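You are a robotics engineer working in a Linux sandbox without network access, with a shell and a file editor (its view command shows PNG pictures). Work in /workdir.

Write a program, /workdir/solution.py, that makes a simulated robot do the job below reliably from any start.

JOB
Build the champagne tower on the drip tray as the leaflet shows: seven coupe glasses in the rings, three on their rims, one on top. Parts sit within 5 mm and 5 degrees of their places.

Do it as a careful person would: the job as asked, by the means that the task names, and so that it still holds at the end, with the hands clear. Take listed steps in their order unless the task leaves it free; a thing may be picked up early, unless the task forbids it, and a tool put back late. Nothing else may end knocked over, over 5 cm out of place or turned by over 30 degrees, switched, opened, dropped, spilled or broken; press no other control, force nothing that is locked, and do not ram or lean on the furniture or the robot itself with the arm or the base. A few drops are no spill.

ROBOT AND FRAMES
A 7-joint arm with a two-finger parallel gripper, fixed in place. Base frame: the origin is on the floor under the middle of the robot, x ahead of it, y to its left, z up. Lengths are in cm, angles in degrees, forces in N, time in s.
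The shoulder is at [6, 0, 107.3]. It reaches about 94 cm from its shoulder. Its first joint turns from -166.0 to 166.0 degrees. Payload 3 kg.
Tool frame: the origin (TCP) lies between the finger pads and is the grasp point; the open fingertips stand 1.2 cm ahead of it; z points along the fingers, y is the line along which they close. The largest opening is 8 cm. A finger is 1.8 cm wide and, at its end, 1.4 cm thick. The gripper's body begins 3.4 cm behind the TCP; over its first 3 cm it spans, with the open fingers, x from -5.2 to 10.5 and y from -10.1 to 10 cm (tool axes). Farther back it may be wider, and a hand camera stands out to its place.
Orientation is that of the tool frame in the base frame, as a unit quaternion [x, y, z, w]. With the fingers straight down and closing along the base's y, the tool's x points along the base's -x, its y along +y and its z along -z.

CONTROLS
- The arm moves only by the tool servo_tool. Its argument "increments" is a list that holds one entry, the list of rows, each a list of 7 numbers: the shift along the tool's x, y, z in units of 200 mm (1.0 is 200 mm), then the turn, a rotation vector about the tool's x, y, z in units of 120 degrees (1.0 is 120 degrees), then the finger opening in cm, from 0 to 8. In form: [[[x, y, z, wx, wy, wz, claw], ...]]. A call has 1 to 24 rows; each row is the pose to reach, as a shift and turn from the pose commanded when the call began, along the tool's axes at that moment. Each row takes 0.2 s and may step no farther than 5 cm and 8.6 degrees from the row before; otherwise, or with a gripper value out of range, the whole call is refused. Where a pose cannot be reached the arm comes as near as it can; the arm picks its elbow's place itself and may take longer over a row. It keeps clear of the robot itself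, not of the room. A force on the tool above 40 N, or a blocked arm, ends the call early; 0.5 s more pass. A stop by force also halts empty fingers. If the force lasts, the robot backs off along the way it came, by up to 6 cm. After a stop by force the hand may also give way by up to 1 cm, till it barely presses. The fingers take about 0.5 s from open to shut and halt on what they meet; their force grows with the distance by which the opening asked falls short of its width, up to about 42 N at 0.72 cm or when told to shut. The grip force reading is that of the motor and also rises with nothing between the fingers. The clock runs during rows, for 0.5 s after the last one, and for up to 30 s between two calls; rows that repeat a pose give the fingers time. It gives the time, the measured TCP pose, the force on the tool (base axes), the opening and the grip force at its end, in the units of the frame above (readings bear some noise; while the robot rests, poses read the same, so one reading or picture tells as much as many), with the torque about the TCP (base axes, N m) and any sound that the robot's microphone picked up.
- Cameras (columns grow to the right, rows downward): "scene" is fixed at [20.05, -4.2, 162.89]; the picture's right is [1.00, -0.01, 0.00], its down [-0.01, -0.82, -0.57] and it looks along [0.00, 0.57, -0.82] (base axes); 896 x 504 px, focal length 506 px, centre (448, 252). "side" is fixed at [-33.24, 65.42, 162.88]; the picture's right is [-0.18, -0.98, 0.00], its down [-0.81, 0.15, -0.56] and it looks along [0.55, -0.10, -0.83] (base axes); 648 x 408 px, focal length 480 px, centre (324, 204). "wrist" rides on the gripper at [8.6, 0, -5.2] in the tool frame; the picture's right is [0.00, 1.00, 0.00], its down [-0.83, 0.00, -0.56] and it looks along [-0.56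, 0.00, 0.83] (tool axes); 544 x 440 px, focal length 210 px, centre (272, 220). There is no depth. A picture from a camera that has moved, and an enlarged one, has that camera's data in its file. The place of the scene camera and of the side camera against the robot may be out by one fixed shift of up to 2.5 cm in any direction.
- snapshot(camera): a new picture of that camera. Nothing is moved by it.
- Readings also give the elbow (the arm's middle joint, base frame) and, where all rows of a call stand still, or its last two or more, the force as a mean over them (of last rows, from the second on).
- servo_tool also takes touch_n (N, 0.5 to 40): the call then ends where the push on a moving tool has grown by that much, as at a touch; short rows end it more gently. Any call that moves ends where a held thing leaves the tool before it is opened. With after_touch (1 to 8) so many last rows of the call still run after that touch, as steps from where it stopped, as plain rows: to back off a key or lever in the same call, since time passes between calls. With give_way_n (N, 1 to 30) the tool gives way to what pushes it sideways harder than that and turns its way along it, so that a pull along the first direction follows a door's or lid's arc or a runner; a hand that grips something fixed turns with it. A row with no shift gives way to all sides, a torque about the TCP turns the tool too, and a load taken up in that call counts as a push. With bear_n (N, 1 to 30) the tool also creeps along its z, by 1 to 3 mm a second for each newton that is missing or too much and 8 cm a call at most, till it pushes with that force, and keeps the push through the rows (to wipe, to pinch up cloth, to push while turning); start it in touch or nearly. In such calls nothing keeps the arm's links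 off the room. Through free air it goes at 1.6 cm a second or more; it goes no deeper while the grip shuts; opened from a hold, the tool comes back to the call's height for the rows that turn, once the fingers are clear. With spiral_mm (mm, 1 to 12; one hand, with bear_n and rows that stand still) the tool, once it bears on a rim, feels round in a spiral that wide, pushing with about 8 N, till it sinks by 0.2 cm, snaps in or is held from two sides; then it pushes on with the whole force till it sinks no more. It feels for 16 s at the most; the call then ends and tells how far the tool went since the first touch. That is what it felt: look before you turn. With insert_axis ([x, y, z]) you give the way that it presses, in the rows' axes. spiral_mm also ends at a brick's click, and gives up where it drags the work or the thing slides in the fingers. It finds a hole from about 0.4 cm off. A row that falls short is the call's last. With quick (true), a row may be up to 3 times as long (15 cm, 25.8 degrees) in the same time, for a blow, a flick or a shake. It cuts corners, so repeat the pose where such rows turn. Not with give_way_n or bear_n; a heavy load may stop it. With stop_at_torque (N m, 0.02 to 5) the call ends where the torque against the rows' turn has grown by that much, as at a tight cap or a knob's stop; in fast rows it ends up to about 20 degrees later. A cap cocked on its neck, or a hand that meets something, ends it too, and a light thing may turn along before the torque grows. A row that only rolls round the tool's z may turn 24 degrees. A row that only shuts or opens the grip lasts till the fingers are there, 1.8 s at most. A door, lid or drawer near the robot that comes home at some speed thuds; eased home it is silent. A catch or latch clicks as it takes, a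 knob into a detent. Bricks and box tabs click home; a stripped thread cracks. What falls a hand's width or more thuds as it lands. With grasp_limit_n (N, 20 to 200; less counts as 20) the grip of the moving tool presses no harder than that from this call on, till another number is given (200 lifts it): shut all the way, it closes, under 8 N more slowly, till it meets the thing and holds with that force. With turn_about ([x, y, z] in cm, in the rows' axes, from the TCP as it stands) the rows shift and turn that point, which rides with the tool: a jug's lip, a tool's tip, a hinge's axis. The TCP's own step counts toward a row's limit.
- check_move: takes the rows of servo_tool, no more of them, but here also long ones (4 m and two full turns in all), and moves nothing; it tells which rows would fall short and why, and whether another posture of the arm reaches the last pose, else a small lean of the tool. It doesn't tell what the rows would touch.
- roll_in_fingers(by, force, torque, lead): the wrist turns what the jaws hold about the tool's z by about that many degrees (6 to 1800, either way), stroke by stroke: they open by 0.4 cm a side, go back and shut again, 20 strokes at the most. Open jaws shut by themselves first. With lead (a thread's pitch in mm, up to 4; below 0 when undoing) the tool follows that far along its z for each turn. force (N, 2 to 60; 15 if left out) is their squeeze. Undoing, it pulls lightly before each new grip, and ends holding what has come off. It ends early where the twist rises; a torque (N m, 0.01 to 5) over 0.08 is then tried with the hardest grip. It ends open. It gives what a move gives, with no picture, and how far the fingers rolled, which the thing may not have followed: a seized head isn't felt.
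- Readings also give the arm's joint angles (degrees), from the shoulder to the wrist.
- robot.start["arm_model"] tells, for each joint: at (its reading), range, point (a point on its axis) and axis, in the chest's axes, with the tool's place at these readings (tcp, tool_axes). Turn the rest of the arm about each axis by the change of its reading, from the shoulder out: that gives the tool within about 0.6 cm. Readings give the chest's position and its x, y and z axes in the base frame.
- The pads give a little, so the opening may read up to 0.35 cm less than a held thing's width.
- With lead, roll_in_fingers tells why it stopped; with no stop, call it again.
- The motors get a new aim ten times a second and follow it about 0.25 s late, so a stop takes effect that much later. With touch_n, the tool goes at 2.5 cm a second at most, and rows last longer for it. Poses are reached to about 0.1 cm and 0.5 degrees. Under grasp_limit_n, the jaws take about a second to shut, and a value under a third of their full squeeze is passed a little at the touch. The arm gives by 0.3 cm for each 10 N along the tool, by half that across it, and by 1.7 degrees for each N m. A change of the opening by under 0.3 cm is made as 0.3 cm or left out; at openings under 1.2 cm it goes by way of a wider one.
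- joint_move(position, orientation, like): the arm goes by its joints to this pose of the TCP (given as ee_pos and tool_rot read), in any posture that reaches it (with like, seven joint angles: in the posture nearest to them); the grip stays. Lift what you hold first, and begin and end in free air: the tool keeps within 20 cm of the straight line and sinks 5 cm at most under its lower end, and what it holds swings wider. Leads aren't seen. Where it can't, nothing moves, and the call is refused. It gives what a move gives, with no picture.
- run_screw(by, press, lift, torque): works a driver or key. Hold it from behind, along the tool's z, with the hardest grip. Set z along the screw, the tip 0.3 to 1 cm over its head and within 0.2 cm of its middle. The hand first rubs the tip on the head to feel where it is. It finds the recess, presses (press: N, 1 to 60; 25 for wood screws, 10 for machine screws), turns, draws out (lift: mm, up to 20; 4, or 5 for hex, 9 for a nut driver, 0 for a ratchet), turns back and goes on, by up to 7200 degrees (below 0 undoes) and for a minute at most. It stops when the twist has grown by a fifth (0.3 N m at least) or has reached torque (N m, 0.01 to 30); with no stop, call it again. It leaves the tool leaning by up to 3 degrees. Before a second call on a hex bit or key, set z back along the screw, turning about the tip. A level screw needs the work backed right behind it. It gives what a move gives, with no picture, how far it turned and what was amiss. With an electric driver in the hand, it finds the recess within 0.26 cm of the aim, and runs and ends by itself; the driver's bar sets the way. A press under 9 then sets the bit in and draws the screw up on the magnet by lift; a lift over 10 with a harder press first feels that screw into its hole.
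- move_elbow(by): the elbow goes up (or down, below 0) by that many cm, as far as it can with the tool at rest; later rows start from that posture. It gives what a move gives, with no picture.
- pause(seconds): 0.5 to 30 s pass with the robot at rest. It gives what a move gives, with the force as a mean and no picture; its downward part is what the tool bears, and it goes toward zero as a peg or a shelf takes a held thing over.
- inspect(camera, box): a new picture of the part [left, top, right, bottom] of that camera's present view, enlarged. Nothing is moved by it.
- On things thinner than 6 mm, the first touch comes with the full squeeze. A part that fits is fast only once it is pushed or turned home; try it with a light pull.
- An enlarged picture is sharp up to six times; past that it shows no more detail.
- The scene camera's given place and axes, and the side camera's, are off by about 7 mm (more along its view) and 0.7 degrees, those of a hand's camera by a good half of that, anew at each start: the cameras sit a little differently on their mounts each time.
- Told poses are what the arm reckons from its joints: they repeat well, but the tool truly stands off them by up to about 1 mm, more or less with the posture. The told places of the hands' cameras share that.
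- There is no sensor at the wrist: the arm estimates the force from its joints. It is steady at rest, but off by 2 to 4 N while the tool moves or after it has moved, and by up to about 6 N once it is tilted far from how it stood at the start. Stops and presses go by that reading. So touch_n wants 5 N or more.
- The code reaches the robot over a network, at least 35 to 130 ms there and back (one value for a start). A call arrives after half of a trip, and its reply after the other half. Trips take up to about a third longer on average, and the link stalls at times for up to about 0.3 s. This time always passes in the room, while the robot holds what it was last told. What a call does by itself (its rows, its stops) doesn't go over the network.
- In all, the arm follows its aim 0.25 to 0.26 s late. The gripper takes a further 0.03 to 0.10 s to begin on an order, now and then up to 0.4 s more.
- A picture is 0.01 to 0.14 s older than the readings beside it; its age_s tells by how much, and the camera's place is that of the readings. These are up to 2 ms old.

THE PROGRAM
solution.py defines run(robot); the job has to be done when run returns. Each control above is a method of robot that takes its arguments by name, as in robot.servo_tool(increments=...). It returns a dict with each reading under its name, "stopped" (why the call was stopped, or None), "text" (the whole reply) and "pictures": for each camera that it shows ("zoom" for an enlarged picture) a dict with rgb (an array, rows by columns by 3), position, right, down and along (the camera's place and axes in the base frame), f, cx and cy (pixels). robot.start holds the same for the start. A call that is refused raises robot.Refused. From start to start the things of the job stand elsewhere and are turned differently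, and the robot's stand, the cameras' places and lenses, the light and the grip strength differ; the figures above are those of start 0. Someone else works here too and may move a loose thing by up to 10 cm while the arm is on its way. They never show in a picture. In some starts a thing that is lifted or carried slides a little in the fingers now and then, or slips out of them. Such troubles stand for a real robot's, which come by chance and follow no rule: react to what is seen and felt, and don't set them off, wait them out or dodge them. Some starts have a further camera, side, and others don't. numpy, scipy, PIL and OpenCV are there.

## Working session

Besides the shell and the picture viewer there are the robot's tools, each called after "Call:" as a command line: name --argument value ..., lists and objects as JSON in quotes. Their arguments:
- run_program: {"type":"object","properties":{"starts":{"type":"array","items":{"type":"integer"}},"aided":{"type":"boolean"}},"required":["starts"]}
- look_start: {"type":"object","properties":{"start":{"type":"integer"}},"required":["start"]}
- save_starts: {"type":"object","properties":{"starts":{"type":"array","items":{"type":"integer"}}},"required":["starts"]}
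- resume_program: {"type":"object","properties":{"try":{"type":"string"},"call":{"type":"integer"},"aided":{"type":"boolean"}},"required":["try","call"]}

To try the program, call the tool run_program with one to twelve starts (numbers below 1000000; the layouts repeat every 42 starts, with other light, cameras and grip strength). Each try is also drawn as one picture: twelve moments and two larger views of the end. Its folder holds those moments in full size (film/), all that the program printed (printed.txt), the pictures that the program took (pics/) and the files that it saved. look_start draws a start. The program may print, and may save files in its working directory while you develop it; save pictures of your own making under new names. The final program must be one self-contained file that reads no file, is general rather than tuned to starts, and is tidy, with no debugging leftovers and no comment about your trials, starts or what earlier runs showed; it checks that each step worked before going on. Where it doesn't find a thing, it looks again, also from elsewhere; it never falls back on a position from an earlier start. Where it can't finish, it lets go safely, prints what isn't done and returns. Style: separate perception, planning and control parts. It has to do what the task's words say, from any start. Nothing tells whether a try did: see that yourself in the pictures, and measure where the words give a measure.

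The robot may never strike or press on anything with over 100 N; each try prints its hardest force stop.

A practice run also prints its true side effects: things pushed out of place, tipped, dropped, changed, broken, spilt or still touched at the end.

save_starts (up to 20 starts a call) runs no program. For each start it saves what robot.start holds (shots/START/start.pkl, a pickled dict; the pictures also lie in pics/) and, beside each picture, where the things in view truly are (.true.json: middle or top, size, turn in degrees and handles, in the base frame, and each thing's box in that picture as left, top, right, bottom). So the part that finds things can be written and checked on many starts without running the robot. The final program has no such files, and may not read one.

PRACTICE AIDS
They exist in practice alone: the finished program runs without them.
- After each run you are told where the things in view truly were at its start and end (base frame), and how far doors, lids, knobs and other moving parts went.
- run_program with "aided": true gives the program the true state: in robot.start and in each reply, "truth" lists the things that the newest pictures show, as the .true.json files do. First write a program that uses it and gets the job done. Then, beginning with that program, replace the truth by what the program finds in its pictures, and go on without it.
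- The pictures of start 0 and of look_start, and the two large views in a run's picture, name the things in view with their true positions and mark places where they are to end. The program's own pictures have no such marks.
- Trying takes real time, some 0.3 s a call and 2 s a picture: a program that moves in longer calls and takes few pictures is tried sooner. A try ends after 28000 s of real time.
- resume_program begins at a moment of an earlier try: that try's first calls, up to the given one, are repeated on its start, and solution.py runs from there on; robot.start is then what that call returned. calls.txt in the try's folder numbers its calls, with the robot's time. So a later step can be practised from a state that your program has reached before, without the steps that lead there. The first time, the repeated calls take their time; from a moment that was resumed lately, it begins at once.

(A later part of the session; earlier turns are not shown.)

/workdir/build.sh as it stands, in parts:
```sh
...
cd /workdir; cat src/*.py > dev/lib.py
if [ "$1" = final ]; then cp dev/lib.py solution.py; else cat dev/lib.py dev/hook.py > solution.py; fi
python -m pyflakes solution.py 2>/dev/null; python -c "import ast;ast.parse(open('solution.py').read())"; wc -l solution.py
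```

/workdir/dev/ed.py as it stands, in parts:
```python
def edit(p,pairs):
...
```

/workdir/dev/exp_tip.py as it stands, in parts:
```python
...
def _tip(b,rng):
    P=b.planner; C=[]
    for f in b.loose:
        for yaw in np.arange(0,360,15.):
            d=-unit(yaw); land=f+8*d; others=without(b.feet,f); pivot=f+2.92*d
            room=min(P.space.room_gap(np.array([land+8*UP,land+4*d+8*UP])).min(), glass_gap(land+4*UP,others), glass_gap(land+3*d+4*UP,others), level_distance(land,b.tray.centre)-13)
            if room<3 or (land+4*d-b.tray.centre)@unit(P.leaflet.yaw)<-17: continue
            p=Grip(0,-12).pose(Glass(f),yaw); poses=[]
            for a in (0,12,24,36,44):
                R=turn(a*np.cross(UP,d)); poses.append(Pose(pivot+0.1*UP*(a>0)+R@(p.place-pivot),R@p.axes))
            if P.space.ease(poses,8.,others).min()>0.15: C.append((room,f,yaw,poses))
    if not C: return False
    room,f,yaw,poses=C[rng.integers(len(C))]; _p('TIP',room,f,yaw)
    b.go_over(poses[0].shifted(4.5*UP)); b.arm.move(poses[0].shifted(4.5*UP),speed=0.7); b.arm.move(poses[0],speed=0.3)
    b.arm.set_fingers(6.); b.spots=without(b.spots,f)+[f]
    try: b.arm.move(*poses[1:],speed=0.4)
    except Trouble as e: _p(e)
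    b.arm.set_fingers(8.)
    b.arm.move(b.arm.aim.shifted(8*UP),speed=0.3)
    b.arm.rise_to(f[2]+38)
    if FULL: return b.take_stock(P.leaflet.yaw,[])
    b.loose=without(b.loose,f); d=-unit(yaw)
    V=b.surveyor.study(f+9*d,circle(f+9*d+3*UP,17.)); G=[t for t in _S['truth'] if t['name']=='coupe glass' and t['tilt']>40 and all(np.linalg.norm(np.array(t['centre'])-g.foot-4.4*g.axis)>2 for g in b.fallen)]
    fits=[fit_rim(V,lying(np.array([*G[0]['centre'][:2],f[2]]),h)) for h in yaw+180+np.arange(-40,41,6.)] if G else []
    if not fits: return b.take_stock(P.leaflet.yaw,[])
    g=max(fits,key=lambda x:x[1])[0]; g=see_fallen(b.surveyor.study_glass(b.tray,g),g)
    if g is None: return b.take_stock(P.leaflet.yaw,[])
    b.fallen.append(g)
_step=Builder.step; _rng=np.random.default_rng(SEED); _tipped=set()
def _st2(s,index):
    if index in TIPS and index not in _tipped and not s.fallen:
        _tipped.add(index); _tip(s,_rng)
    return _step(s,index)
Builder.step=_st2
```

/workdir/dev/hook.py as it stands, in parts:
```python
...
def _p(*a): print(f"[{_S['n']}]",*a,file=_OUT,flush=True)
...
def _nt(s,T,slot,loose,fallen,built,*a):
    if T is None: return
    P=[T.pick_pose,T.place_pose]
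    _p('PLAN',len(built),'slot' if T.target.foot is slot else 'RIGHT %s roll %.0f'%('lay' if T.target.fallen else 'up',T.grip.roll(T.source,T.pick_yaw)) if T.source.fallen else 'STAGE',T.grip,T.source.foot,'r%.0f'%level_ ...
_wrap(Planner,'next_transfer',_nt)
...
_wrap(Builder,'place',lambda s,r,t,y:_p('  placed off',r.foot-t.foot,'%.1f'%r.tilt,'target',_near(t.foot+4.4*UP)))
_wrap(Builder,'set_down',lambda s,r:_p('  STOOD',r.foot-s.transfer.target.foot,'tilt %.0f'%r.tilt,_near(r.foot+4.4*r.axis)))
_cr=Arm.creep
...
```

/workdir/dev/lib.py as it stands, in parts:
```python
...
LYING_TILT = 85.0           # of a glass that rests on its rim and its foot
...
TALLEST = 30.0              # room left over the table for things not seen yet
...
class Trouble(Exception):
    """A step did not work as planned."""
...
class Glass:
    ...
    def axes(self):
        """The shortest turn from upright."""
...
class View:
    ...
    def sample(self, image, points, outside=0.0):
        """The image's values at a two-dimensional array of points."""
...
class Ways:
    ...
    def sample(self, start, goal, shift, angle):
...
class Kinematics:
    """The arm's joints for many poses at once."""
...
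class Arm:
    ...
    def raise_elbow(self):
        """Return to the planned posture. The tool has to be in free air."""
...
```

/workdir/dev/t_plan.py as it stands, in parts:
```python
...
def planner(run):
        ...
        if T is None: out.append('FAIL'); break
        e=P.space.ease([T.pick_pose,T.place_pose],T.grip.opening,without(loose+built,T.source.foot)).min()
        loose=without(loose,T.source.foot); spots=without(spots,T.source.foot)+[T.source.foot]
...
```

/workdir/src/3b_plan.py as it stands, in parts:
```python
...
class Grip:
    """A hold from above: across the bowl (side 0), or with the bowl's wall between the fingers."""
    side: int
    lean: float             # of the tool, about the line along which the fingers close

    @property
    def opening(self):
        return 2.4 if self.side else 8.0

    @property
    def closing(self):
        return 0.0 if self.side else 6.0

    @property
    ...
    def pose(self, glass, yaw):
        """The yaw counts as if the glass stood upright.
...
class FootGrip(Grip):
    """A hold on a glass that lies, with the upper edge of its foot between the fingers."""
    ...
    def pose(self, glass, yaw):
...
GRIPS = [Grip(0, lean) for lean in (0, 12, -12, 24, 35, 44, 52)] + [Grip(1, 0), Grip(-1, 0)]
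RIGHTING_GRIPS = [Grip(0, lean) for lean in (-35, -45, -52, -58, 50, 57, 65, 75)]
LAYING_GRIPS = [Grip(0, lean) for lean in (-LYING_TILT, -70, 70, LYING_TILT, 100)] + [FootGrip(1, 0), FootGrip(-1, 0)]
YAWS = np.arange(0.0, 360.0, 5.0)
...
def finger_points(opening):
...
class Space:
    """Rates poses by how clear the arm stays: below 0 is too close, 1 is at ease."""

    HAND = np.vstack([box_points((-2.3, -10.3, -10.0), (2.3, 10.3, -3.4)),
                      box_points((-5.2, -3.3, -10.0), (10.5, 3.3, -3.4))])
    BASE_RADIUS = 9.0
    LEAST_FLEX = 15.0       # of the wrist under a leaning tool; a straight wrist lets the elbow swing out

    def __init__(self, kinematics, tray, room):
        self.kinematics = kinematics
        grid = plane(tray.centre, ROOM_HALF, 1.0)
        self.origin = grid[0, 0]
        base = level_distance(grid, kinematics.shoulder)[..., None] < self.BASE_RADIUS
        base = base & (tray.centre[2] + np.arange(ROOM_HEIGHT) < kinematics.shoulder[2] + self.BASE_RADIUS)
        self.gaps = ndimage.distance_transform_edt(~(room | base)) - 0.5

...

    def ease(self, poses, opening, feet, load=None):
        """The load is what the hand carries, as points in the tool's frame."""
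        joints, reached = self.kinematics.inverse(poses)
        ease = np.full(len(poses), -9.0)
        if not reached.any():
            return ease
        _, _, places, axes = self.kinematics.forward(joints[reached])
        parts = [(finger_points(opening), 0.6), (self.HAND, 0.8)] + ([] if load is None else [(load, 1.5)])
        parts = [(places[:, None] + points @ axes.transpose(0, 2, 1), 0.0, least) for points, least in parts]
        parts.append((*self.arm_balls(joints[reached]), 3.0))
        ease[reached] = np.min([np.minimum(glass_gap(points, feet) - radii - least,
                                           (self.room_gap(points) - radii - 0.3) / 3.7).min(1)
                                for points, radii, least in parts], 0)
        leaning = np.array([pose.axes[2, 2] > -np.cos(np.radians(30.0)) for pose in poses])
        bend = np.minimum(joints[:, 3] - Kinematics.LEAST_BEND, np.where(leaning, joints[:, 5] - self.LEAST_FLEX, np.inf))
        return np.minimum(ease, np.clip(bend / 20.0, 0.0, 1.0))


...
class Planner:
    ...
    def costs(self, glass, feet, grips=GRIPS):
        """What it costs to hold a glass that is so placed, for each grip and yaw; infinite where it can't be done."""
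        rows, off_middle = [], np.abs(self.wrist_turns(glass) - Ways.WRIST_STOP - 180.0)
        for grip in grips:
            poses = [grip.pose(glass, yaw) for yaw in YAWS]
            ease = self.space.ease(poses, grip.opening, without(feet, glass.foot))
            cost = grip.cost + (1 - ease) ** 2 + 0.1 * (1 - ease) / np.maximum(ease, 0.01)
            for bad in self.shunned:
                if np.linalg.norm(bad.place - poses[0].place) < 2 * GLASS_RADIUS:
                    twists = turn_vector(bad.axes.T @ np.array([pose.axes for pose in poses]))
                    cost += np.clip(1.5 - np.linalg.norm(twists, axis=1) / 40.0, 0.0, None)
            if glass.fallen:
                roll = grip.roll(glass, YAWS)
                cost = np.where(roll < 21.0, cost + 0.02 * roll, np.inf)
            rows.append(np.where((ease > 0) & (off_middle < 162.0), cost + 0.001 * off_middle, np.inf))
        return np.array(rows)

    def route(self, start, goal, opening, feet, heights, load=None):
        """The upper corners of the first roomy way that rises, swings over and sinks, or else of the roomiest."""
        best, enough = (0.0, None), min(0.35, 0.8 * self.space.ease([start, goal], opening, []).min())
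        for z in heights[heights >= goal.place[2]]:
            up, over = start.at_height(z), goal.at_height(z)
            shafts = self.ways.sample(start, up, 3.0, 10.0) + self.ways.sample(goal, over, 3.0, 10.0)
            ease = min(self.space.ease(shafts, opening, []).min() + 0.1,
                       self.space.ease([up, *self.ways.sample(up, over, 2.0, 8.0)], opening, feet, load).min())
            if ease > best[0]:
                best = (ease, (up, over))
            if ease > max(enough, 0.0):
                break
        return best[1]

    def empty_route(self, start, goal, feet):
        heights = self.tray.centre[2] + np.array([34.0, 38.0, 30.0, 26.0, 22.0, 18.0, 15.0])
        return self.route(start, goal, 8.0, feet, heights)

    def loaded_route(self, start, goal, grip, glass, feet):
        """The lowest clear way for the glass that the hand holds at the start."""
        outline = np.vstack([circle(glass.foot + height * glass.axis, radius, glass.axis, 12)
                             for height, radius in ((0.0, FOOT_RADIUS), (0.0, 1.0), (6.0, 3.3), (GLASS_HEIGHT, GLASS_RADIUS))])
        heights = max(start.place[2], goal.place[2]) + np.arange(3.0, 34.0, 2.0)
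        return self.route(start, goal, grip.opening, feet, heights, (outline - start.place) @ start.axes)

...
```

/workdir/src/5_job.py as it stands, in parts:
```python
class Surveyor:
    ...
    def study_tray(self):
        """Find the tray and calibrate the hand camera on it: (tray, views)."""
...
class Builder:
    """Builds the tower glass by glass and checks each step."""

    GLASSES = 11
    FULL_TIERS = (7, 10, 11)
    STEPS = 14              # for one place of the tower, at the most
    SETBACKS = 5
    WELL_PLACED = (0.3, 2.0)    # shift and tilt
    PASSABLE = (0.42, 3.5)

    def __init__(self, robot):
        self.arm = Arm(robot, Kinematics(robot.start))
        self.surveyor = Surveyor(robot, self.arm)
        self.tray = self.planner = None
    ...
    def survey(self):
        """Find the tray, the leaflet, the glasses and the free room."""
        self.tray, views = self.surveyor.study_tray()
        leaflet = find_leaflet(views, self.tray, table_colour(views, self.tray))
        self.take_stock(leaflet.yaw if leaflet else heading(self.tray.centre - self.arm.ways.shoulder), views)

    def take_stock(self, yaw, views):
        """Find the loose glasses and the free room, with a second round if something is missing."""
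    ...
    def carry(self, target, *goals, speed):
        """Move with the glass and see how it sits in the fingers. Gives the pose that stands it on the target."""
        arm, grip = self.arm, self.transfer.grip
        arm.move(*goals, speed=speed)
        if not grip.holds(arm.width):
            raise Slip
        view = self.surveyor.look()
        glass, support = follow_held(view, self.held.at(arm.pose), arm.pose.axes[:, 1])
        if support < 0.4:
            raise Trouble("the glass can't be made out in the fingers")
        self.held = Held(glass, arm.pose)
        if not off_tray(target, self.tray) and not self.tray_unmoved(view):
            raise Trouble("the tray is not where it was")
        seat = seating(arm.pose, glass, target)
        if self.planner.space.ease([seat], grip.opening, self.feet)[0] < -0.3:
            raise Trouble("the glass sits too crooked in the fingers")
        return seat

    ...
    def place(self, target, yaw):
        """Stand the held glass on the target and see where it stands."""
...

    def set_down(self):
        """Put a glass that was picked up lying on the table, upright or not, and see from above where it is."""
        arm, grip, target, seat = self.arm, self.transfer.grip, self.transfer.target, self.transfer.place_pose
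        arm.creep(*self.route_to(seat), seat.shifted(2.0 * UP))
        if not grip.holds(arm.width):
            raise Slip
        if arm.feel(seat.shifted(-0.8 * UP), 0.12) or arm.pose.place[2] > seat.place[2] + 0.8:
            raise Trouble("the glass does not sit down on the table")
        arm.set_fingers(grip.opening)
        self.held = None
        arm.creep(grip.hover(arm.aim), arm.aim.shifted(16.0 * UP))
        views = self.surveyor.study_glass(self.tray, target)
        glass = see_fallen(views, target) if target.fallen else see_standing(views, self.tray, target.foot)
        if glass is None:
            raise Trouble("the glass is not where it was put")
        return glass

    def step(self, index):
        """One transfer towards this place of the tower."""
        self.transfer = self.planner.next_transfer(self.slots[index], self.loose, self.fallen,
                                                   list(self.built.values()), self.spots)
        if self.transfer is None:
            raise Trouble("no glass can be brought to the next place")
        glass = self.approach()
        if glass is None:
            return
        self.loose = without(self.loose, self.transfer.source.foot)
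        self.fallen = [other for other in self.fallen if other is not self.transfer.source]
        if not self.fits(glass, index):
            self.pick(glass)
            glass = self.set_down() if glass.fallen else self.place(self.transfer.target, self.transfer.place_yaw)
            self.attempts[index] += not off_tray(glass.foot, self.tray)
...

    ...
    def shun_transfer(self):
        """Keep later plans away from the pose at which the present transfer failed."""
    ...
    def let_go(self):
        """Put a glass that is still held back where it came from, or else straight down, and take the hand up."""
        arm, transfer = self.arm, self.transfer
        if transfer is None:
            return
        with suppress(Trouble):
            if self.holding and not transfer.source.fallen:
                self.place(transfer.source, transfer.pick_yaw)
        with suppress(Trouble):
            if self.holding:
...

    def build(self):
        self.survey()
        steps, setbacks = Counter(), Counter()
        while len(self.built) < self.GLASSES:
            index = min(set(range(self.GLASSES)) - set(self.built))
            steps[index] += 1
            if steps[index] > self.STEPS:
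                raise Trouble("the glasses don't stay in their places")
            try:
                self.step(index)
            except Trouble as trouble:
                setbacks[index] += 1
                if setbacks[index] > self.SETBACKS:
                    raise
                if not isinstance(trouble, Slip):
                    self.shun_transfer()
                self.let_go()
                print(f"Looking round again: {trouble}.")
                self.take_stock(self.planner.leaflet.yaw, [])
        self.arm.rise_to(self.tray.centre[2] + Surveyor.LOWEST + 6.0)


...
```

```bash
cd /workdir; python - <<'E'
import sys; sys.path.insert(0,'dev')
from ed import edit
edit('src/3b_plan.py',[
('''    lean: float             # of the tool, about the line along which the fingers close
''','''    lean: float             # of the tool, about the line along which the fingers close
    flex: float = -90.0     # least angle of the wrist; near 0 a turning tool swings the elbow aside
'''),
('''RIGHTING_GRIPS = [Grip(0, lean) for''','''RIGHTING_GRIPS = [Grip(0, lean, 28.0) for'''),
('''LAYING_GRIPS = [Grip(0, lean) for lean in (-LYING_TILT, -70, 70, LYING_TILT, 100)] + [FootGrip(1, 0), FootGrip(-1, 0)]''',
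 '''LAYING_GRIPS = [Grip(0, LYING_TILT), Grip(0, -LYING_TILT), FootGrip(1, 0), FootGrip(-1, 0)]'''),
('''    LEAST_FLEX = 15.0       # of the wrist under a leaning tool; a straight wrist lets the elbow swing out
''',''),
('''        leaning = np.array([pose.axes[2, 2] > -np.cos(np.radians(30.0)) for pose in poses])
        bend = np.minimum(joints[:, 3] - Kinematics.LEAST_BEND, np.where(leaning, joints[:, 5] - self.LEAST_FLEX, np.inf))
''','''        bend = np.minimum(joints[:, 3] - Kinematics.LEAST_BEND, joints[:, 5] - grip.flex)
'''),
('def ease(self, poses, opening, feet','def ease(self, poses, grip, feet'),
('parts = [(finger_points(opening), 0.6)','parts = [(finger_points(grip.opening), 0.6)'),
('self.space.ease(poses, grip.opening,','self.space.ease(poses, grip,'),
('def route(self, start, goal, opening,','def route(self, start, goal, grip,'),
('self.space.ease([start, goal], opening, [])','self.space.ease([start, goal], grip, [])'),
('''            ease = min(self.space.ease(shafts, opening, []).min() + 0.1,
                       self.space.ease([up, *self.ways.sample(up, over, 2.0, 8.0)], opening, feet, load).min())
''','''            ease = min(self.space.ease(shafts, grip, []).min() + 0.1,
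                       self.space.ease([up, *self.ways.sample(up, over, 2.0, 8.0)], grip, feet, load).min())
'''),
('return self.route(start, goal, 8.0, feet, heights)','return self.route(start, goal, GRIPS[0], feet, heights)'),
('return self.route(start, goal, grip.opening, feet','return self.route(start, goal, grip, feet'),
('''        return np.minimum(ease, np.clip(bend / 20.0, 0.0, 1.0))
''','''        return np.minimum(ease, np.minimum(bend / 20.0, 1.0))
'''),
])
edit('src/5_job.py',[
('ease([seat], grip.opening, self.feet)','ease([seat], grip, self.feet)'),
('''    def set_down(self):
        """Put a glass that was picked up lying on the table, upright or not, and see from above where it is."""
        arm, grip, target, seat = self.arm, self.transfer.grip, self.transfer.target, self.transfer.place_pose
''','''    def set_down(self, target, yaw):
        """Put a glass that was picked up lying on the table, upright or not, and see from above where it is."""
        arm, grip = self.arm, self.transfer.grip
        seat = grip.pose(target, yaw)
'''),
('''    def step(self, index):
        """One transfer towards this place of the tower."""
''','''    def put(self, target, yaw):
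        return self.set_down(target, yaw) if self.transfer.source.fallen else self.place(target, yaw)

    def step(self):
        """One transfer towards the first empty place of the tower."""
        index = min(set(range(self.GLASSES)) - set(self.built))
'''),
('''self.set_down() if glass.fallen else self.place(self.transfer.target, self.transfer.place_yaw)''','''self.put(self.transfer.target, self.transfer.place_yaw)'''),
('''        arm, transfer = self.arm, self.transfer
        if transfer is None:
            return
        with suppress(Trouble):
            if self.holding and not transfer.source.fallen:
                self.place(transfer.source, transfer.pick_yaw)
''','''        arm, transfer = self.arm, self.transfer
        if transfer is None:
            return
        with suppress(Trouble):
            if self.holding:
                self.put(transfer.source, transfer.pick_yaw)
'''),
('''    def build(self):
        self.survey()
        steps, setbacks = Counter(), Counter()
        while len(self.built) < self.GLASSES:
            index = min(set(range(self.GLASSES)) - set(self.built))
            steps[index] += 1
            if steps[index] > self.STEPS:
                raise Trouble("the glasses don't stay in their places")
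            try:
                self.step(index)
            except Trouble as trouble:
                setbacks[index] += 1
                if setbacks[index] > self.SETBACKS:
                    raise
                if not isinstance(trouble, Slip):
                    self.shun_transfer()
                self.let_go()
                print(f"Looking round again: {trouble}.")
                self.take_stock(self.planner.leaflet.yaw, [])
''','''    def recover(self, trouble):
        """Free the hand after a setback and bring the arm back into its usual posture."""
        if not isinstance(trouble, Slip):
            self.shun_transfer()
        self.let_go()
        if self.tray and self.arm.aim.place[2] > self.tray.centre[2] + TALLEST:
            self.arm.raise_elbow()
        print(f"Looking round again: {trouble}.")

    def build(self):
        steps, setbacks, surveyed = Counter(), Counter(), False
        while not surveyed or len(self.built) < self.GLASSES:
            stage = len(self.built)
            steps[stage] += 1
            if steps[stage] > self.STEPS:
                raise Trouble("the glasses don't stay in their places")
            try:
                if surveyed:
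                    self.step()
                else:
                    self.survey()
                surveyed = True
            except Trouble as trouble:
                setbacks[stage] += 1
                if setbacks[stage] > self.SETBACKS:
                    raise
                self.recover(trouble)
                surveyed = False
'''),
('STEPS = 14              # for one place of the tower, at the most','STEPS = 20              # for one place of the tower, at the most'),
('''        self.tray, views = self.surveyor.study_tray()
''','''        if self.planner:
            self.take_stock(self.planner.leaflet.yaw, [])
            return
        self.tray, views = self.surveyor.study_tray()
'''),
])
edit('dev/hook.py',[("s.space.ease(P,T.grip.opening,","s.space.ease(P,T.grip,"),("'set_down',lambda s,r:_p('  STOOD',r.foot-s.transfer.target.foot,","'set_down',lambda s,r,t,y:_p('  STOOD',r.foot-t.foot,")])
edit('dev/t_plan.py',[("T.grip.opening,","T.grip,")])
edit('dev/exp_tip.py',[("P.space.ease(poses,8.,others)","P.space.ease(poses,GRIPS[0],others)"),
("def _st2(s,index):\n","def _st2(s):\n    index=len(s.built)\n"),("return _step(s,index)","return _step(s)")])
E
./build.sh; (python dev/t_right.py x 017_start43 017_start44 017_start47 017_start49 017_start50 017_start52 > /tmp/r1.txt 2>&1 &); time python dev/t_right.py x 017_start53 017_start54 017_start55 017_start56 017_start58 017_start59 > /tmp/r2.txt 2>&1; sleep 20; cut -c1-130 /tmp/r1.txt /tmp/r2.txt | grep -v Counter; grep -h Counter /tmp/r1.txt /tmp/r2.txt
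```

```text
1679 solution.py
place start47 r 89 rel 23 along 26 back 20 tray 40 gap 2 leans [-58] empty room 
Counter({'lay': 25, 'ok': 20, 'place': 1}) Counter({(0, 1): 11, (0, -1): 10, (-35, 0): 9, (-45, 0): 5, (-85.0, 0): 4, (-58, 0): 2, (57, 0): 2, (75, 0): 1, (65, 0): 1})
Counter({'lay': 32, 'ok': 10}) Counter({(0, -1): 18, (0, 1): 10, (-35, 0): 4, (-85.0, 0): 3, (-58, 0): 2, (-45, 0): 2, (-52, 0): 1, (85.0, 0): 1, (57, 0): 1})
real	4m1.693s
user	4m0.220s
sys	0m0.244s
```

```bash
cd /workdir && ls && wc -l src/*.py && cat build.sh && ls dev && ls -d */ | head -50
```

```text
build.sh
dev
mont.py
pics
runs
shots
solution.py
src
start0
survey.py
v
  160 src/0_head.py
  488 src/1_perception.py
   59 src/2_poses.py
   50 src/3a_kin.py
  312 src/3b_plan.py
  120 src/4_control.py
  412 src/5_job.py
 1601 total
#!/bin/bash
cd /workdir; cat src/*.py > dev/lib.py
if [ "$1" = final ]; then cp dev/lib.py solution.py; else cat dev/lib.py dev/hook.py > solution.py; fi
python -m pyflakes solution.py 2>/dev/null; python -c "import ast;ast.parse(open('solution.py').read())"; wc -l solution.py
base.py
draw.py
ed.py
exp_tip.py
geom.py
hook.py
lib.py
load.py
map.py
mk_slip.py
rect.py
src_017
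sum.py
survey_main.py
t_carve.py
t_cover.py
t_fall.py
t_fall2.py
t_find.py
t_held.py
t_held2.py
t_kin.py
t_leaf.py
t_map2.py
t_mask.py
t_plan.py
t_pool.py
t_right.py
t_room.py
t_tilt.py
t_tower.py
t_tray.py
truth.py
why.py
dev/
pics/
runs/
shots/
src/
start0/
v/
```

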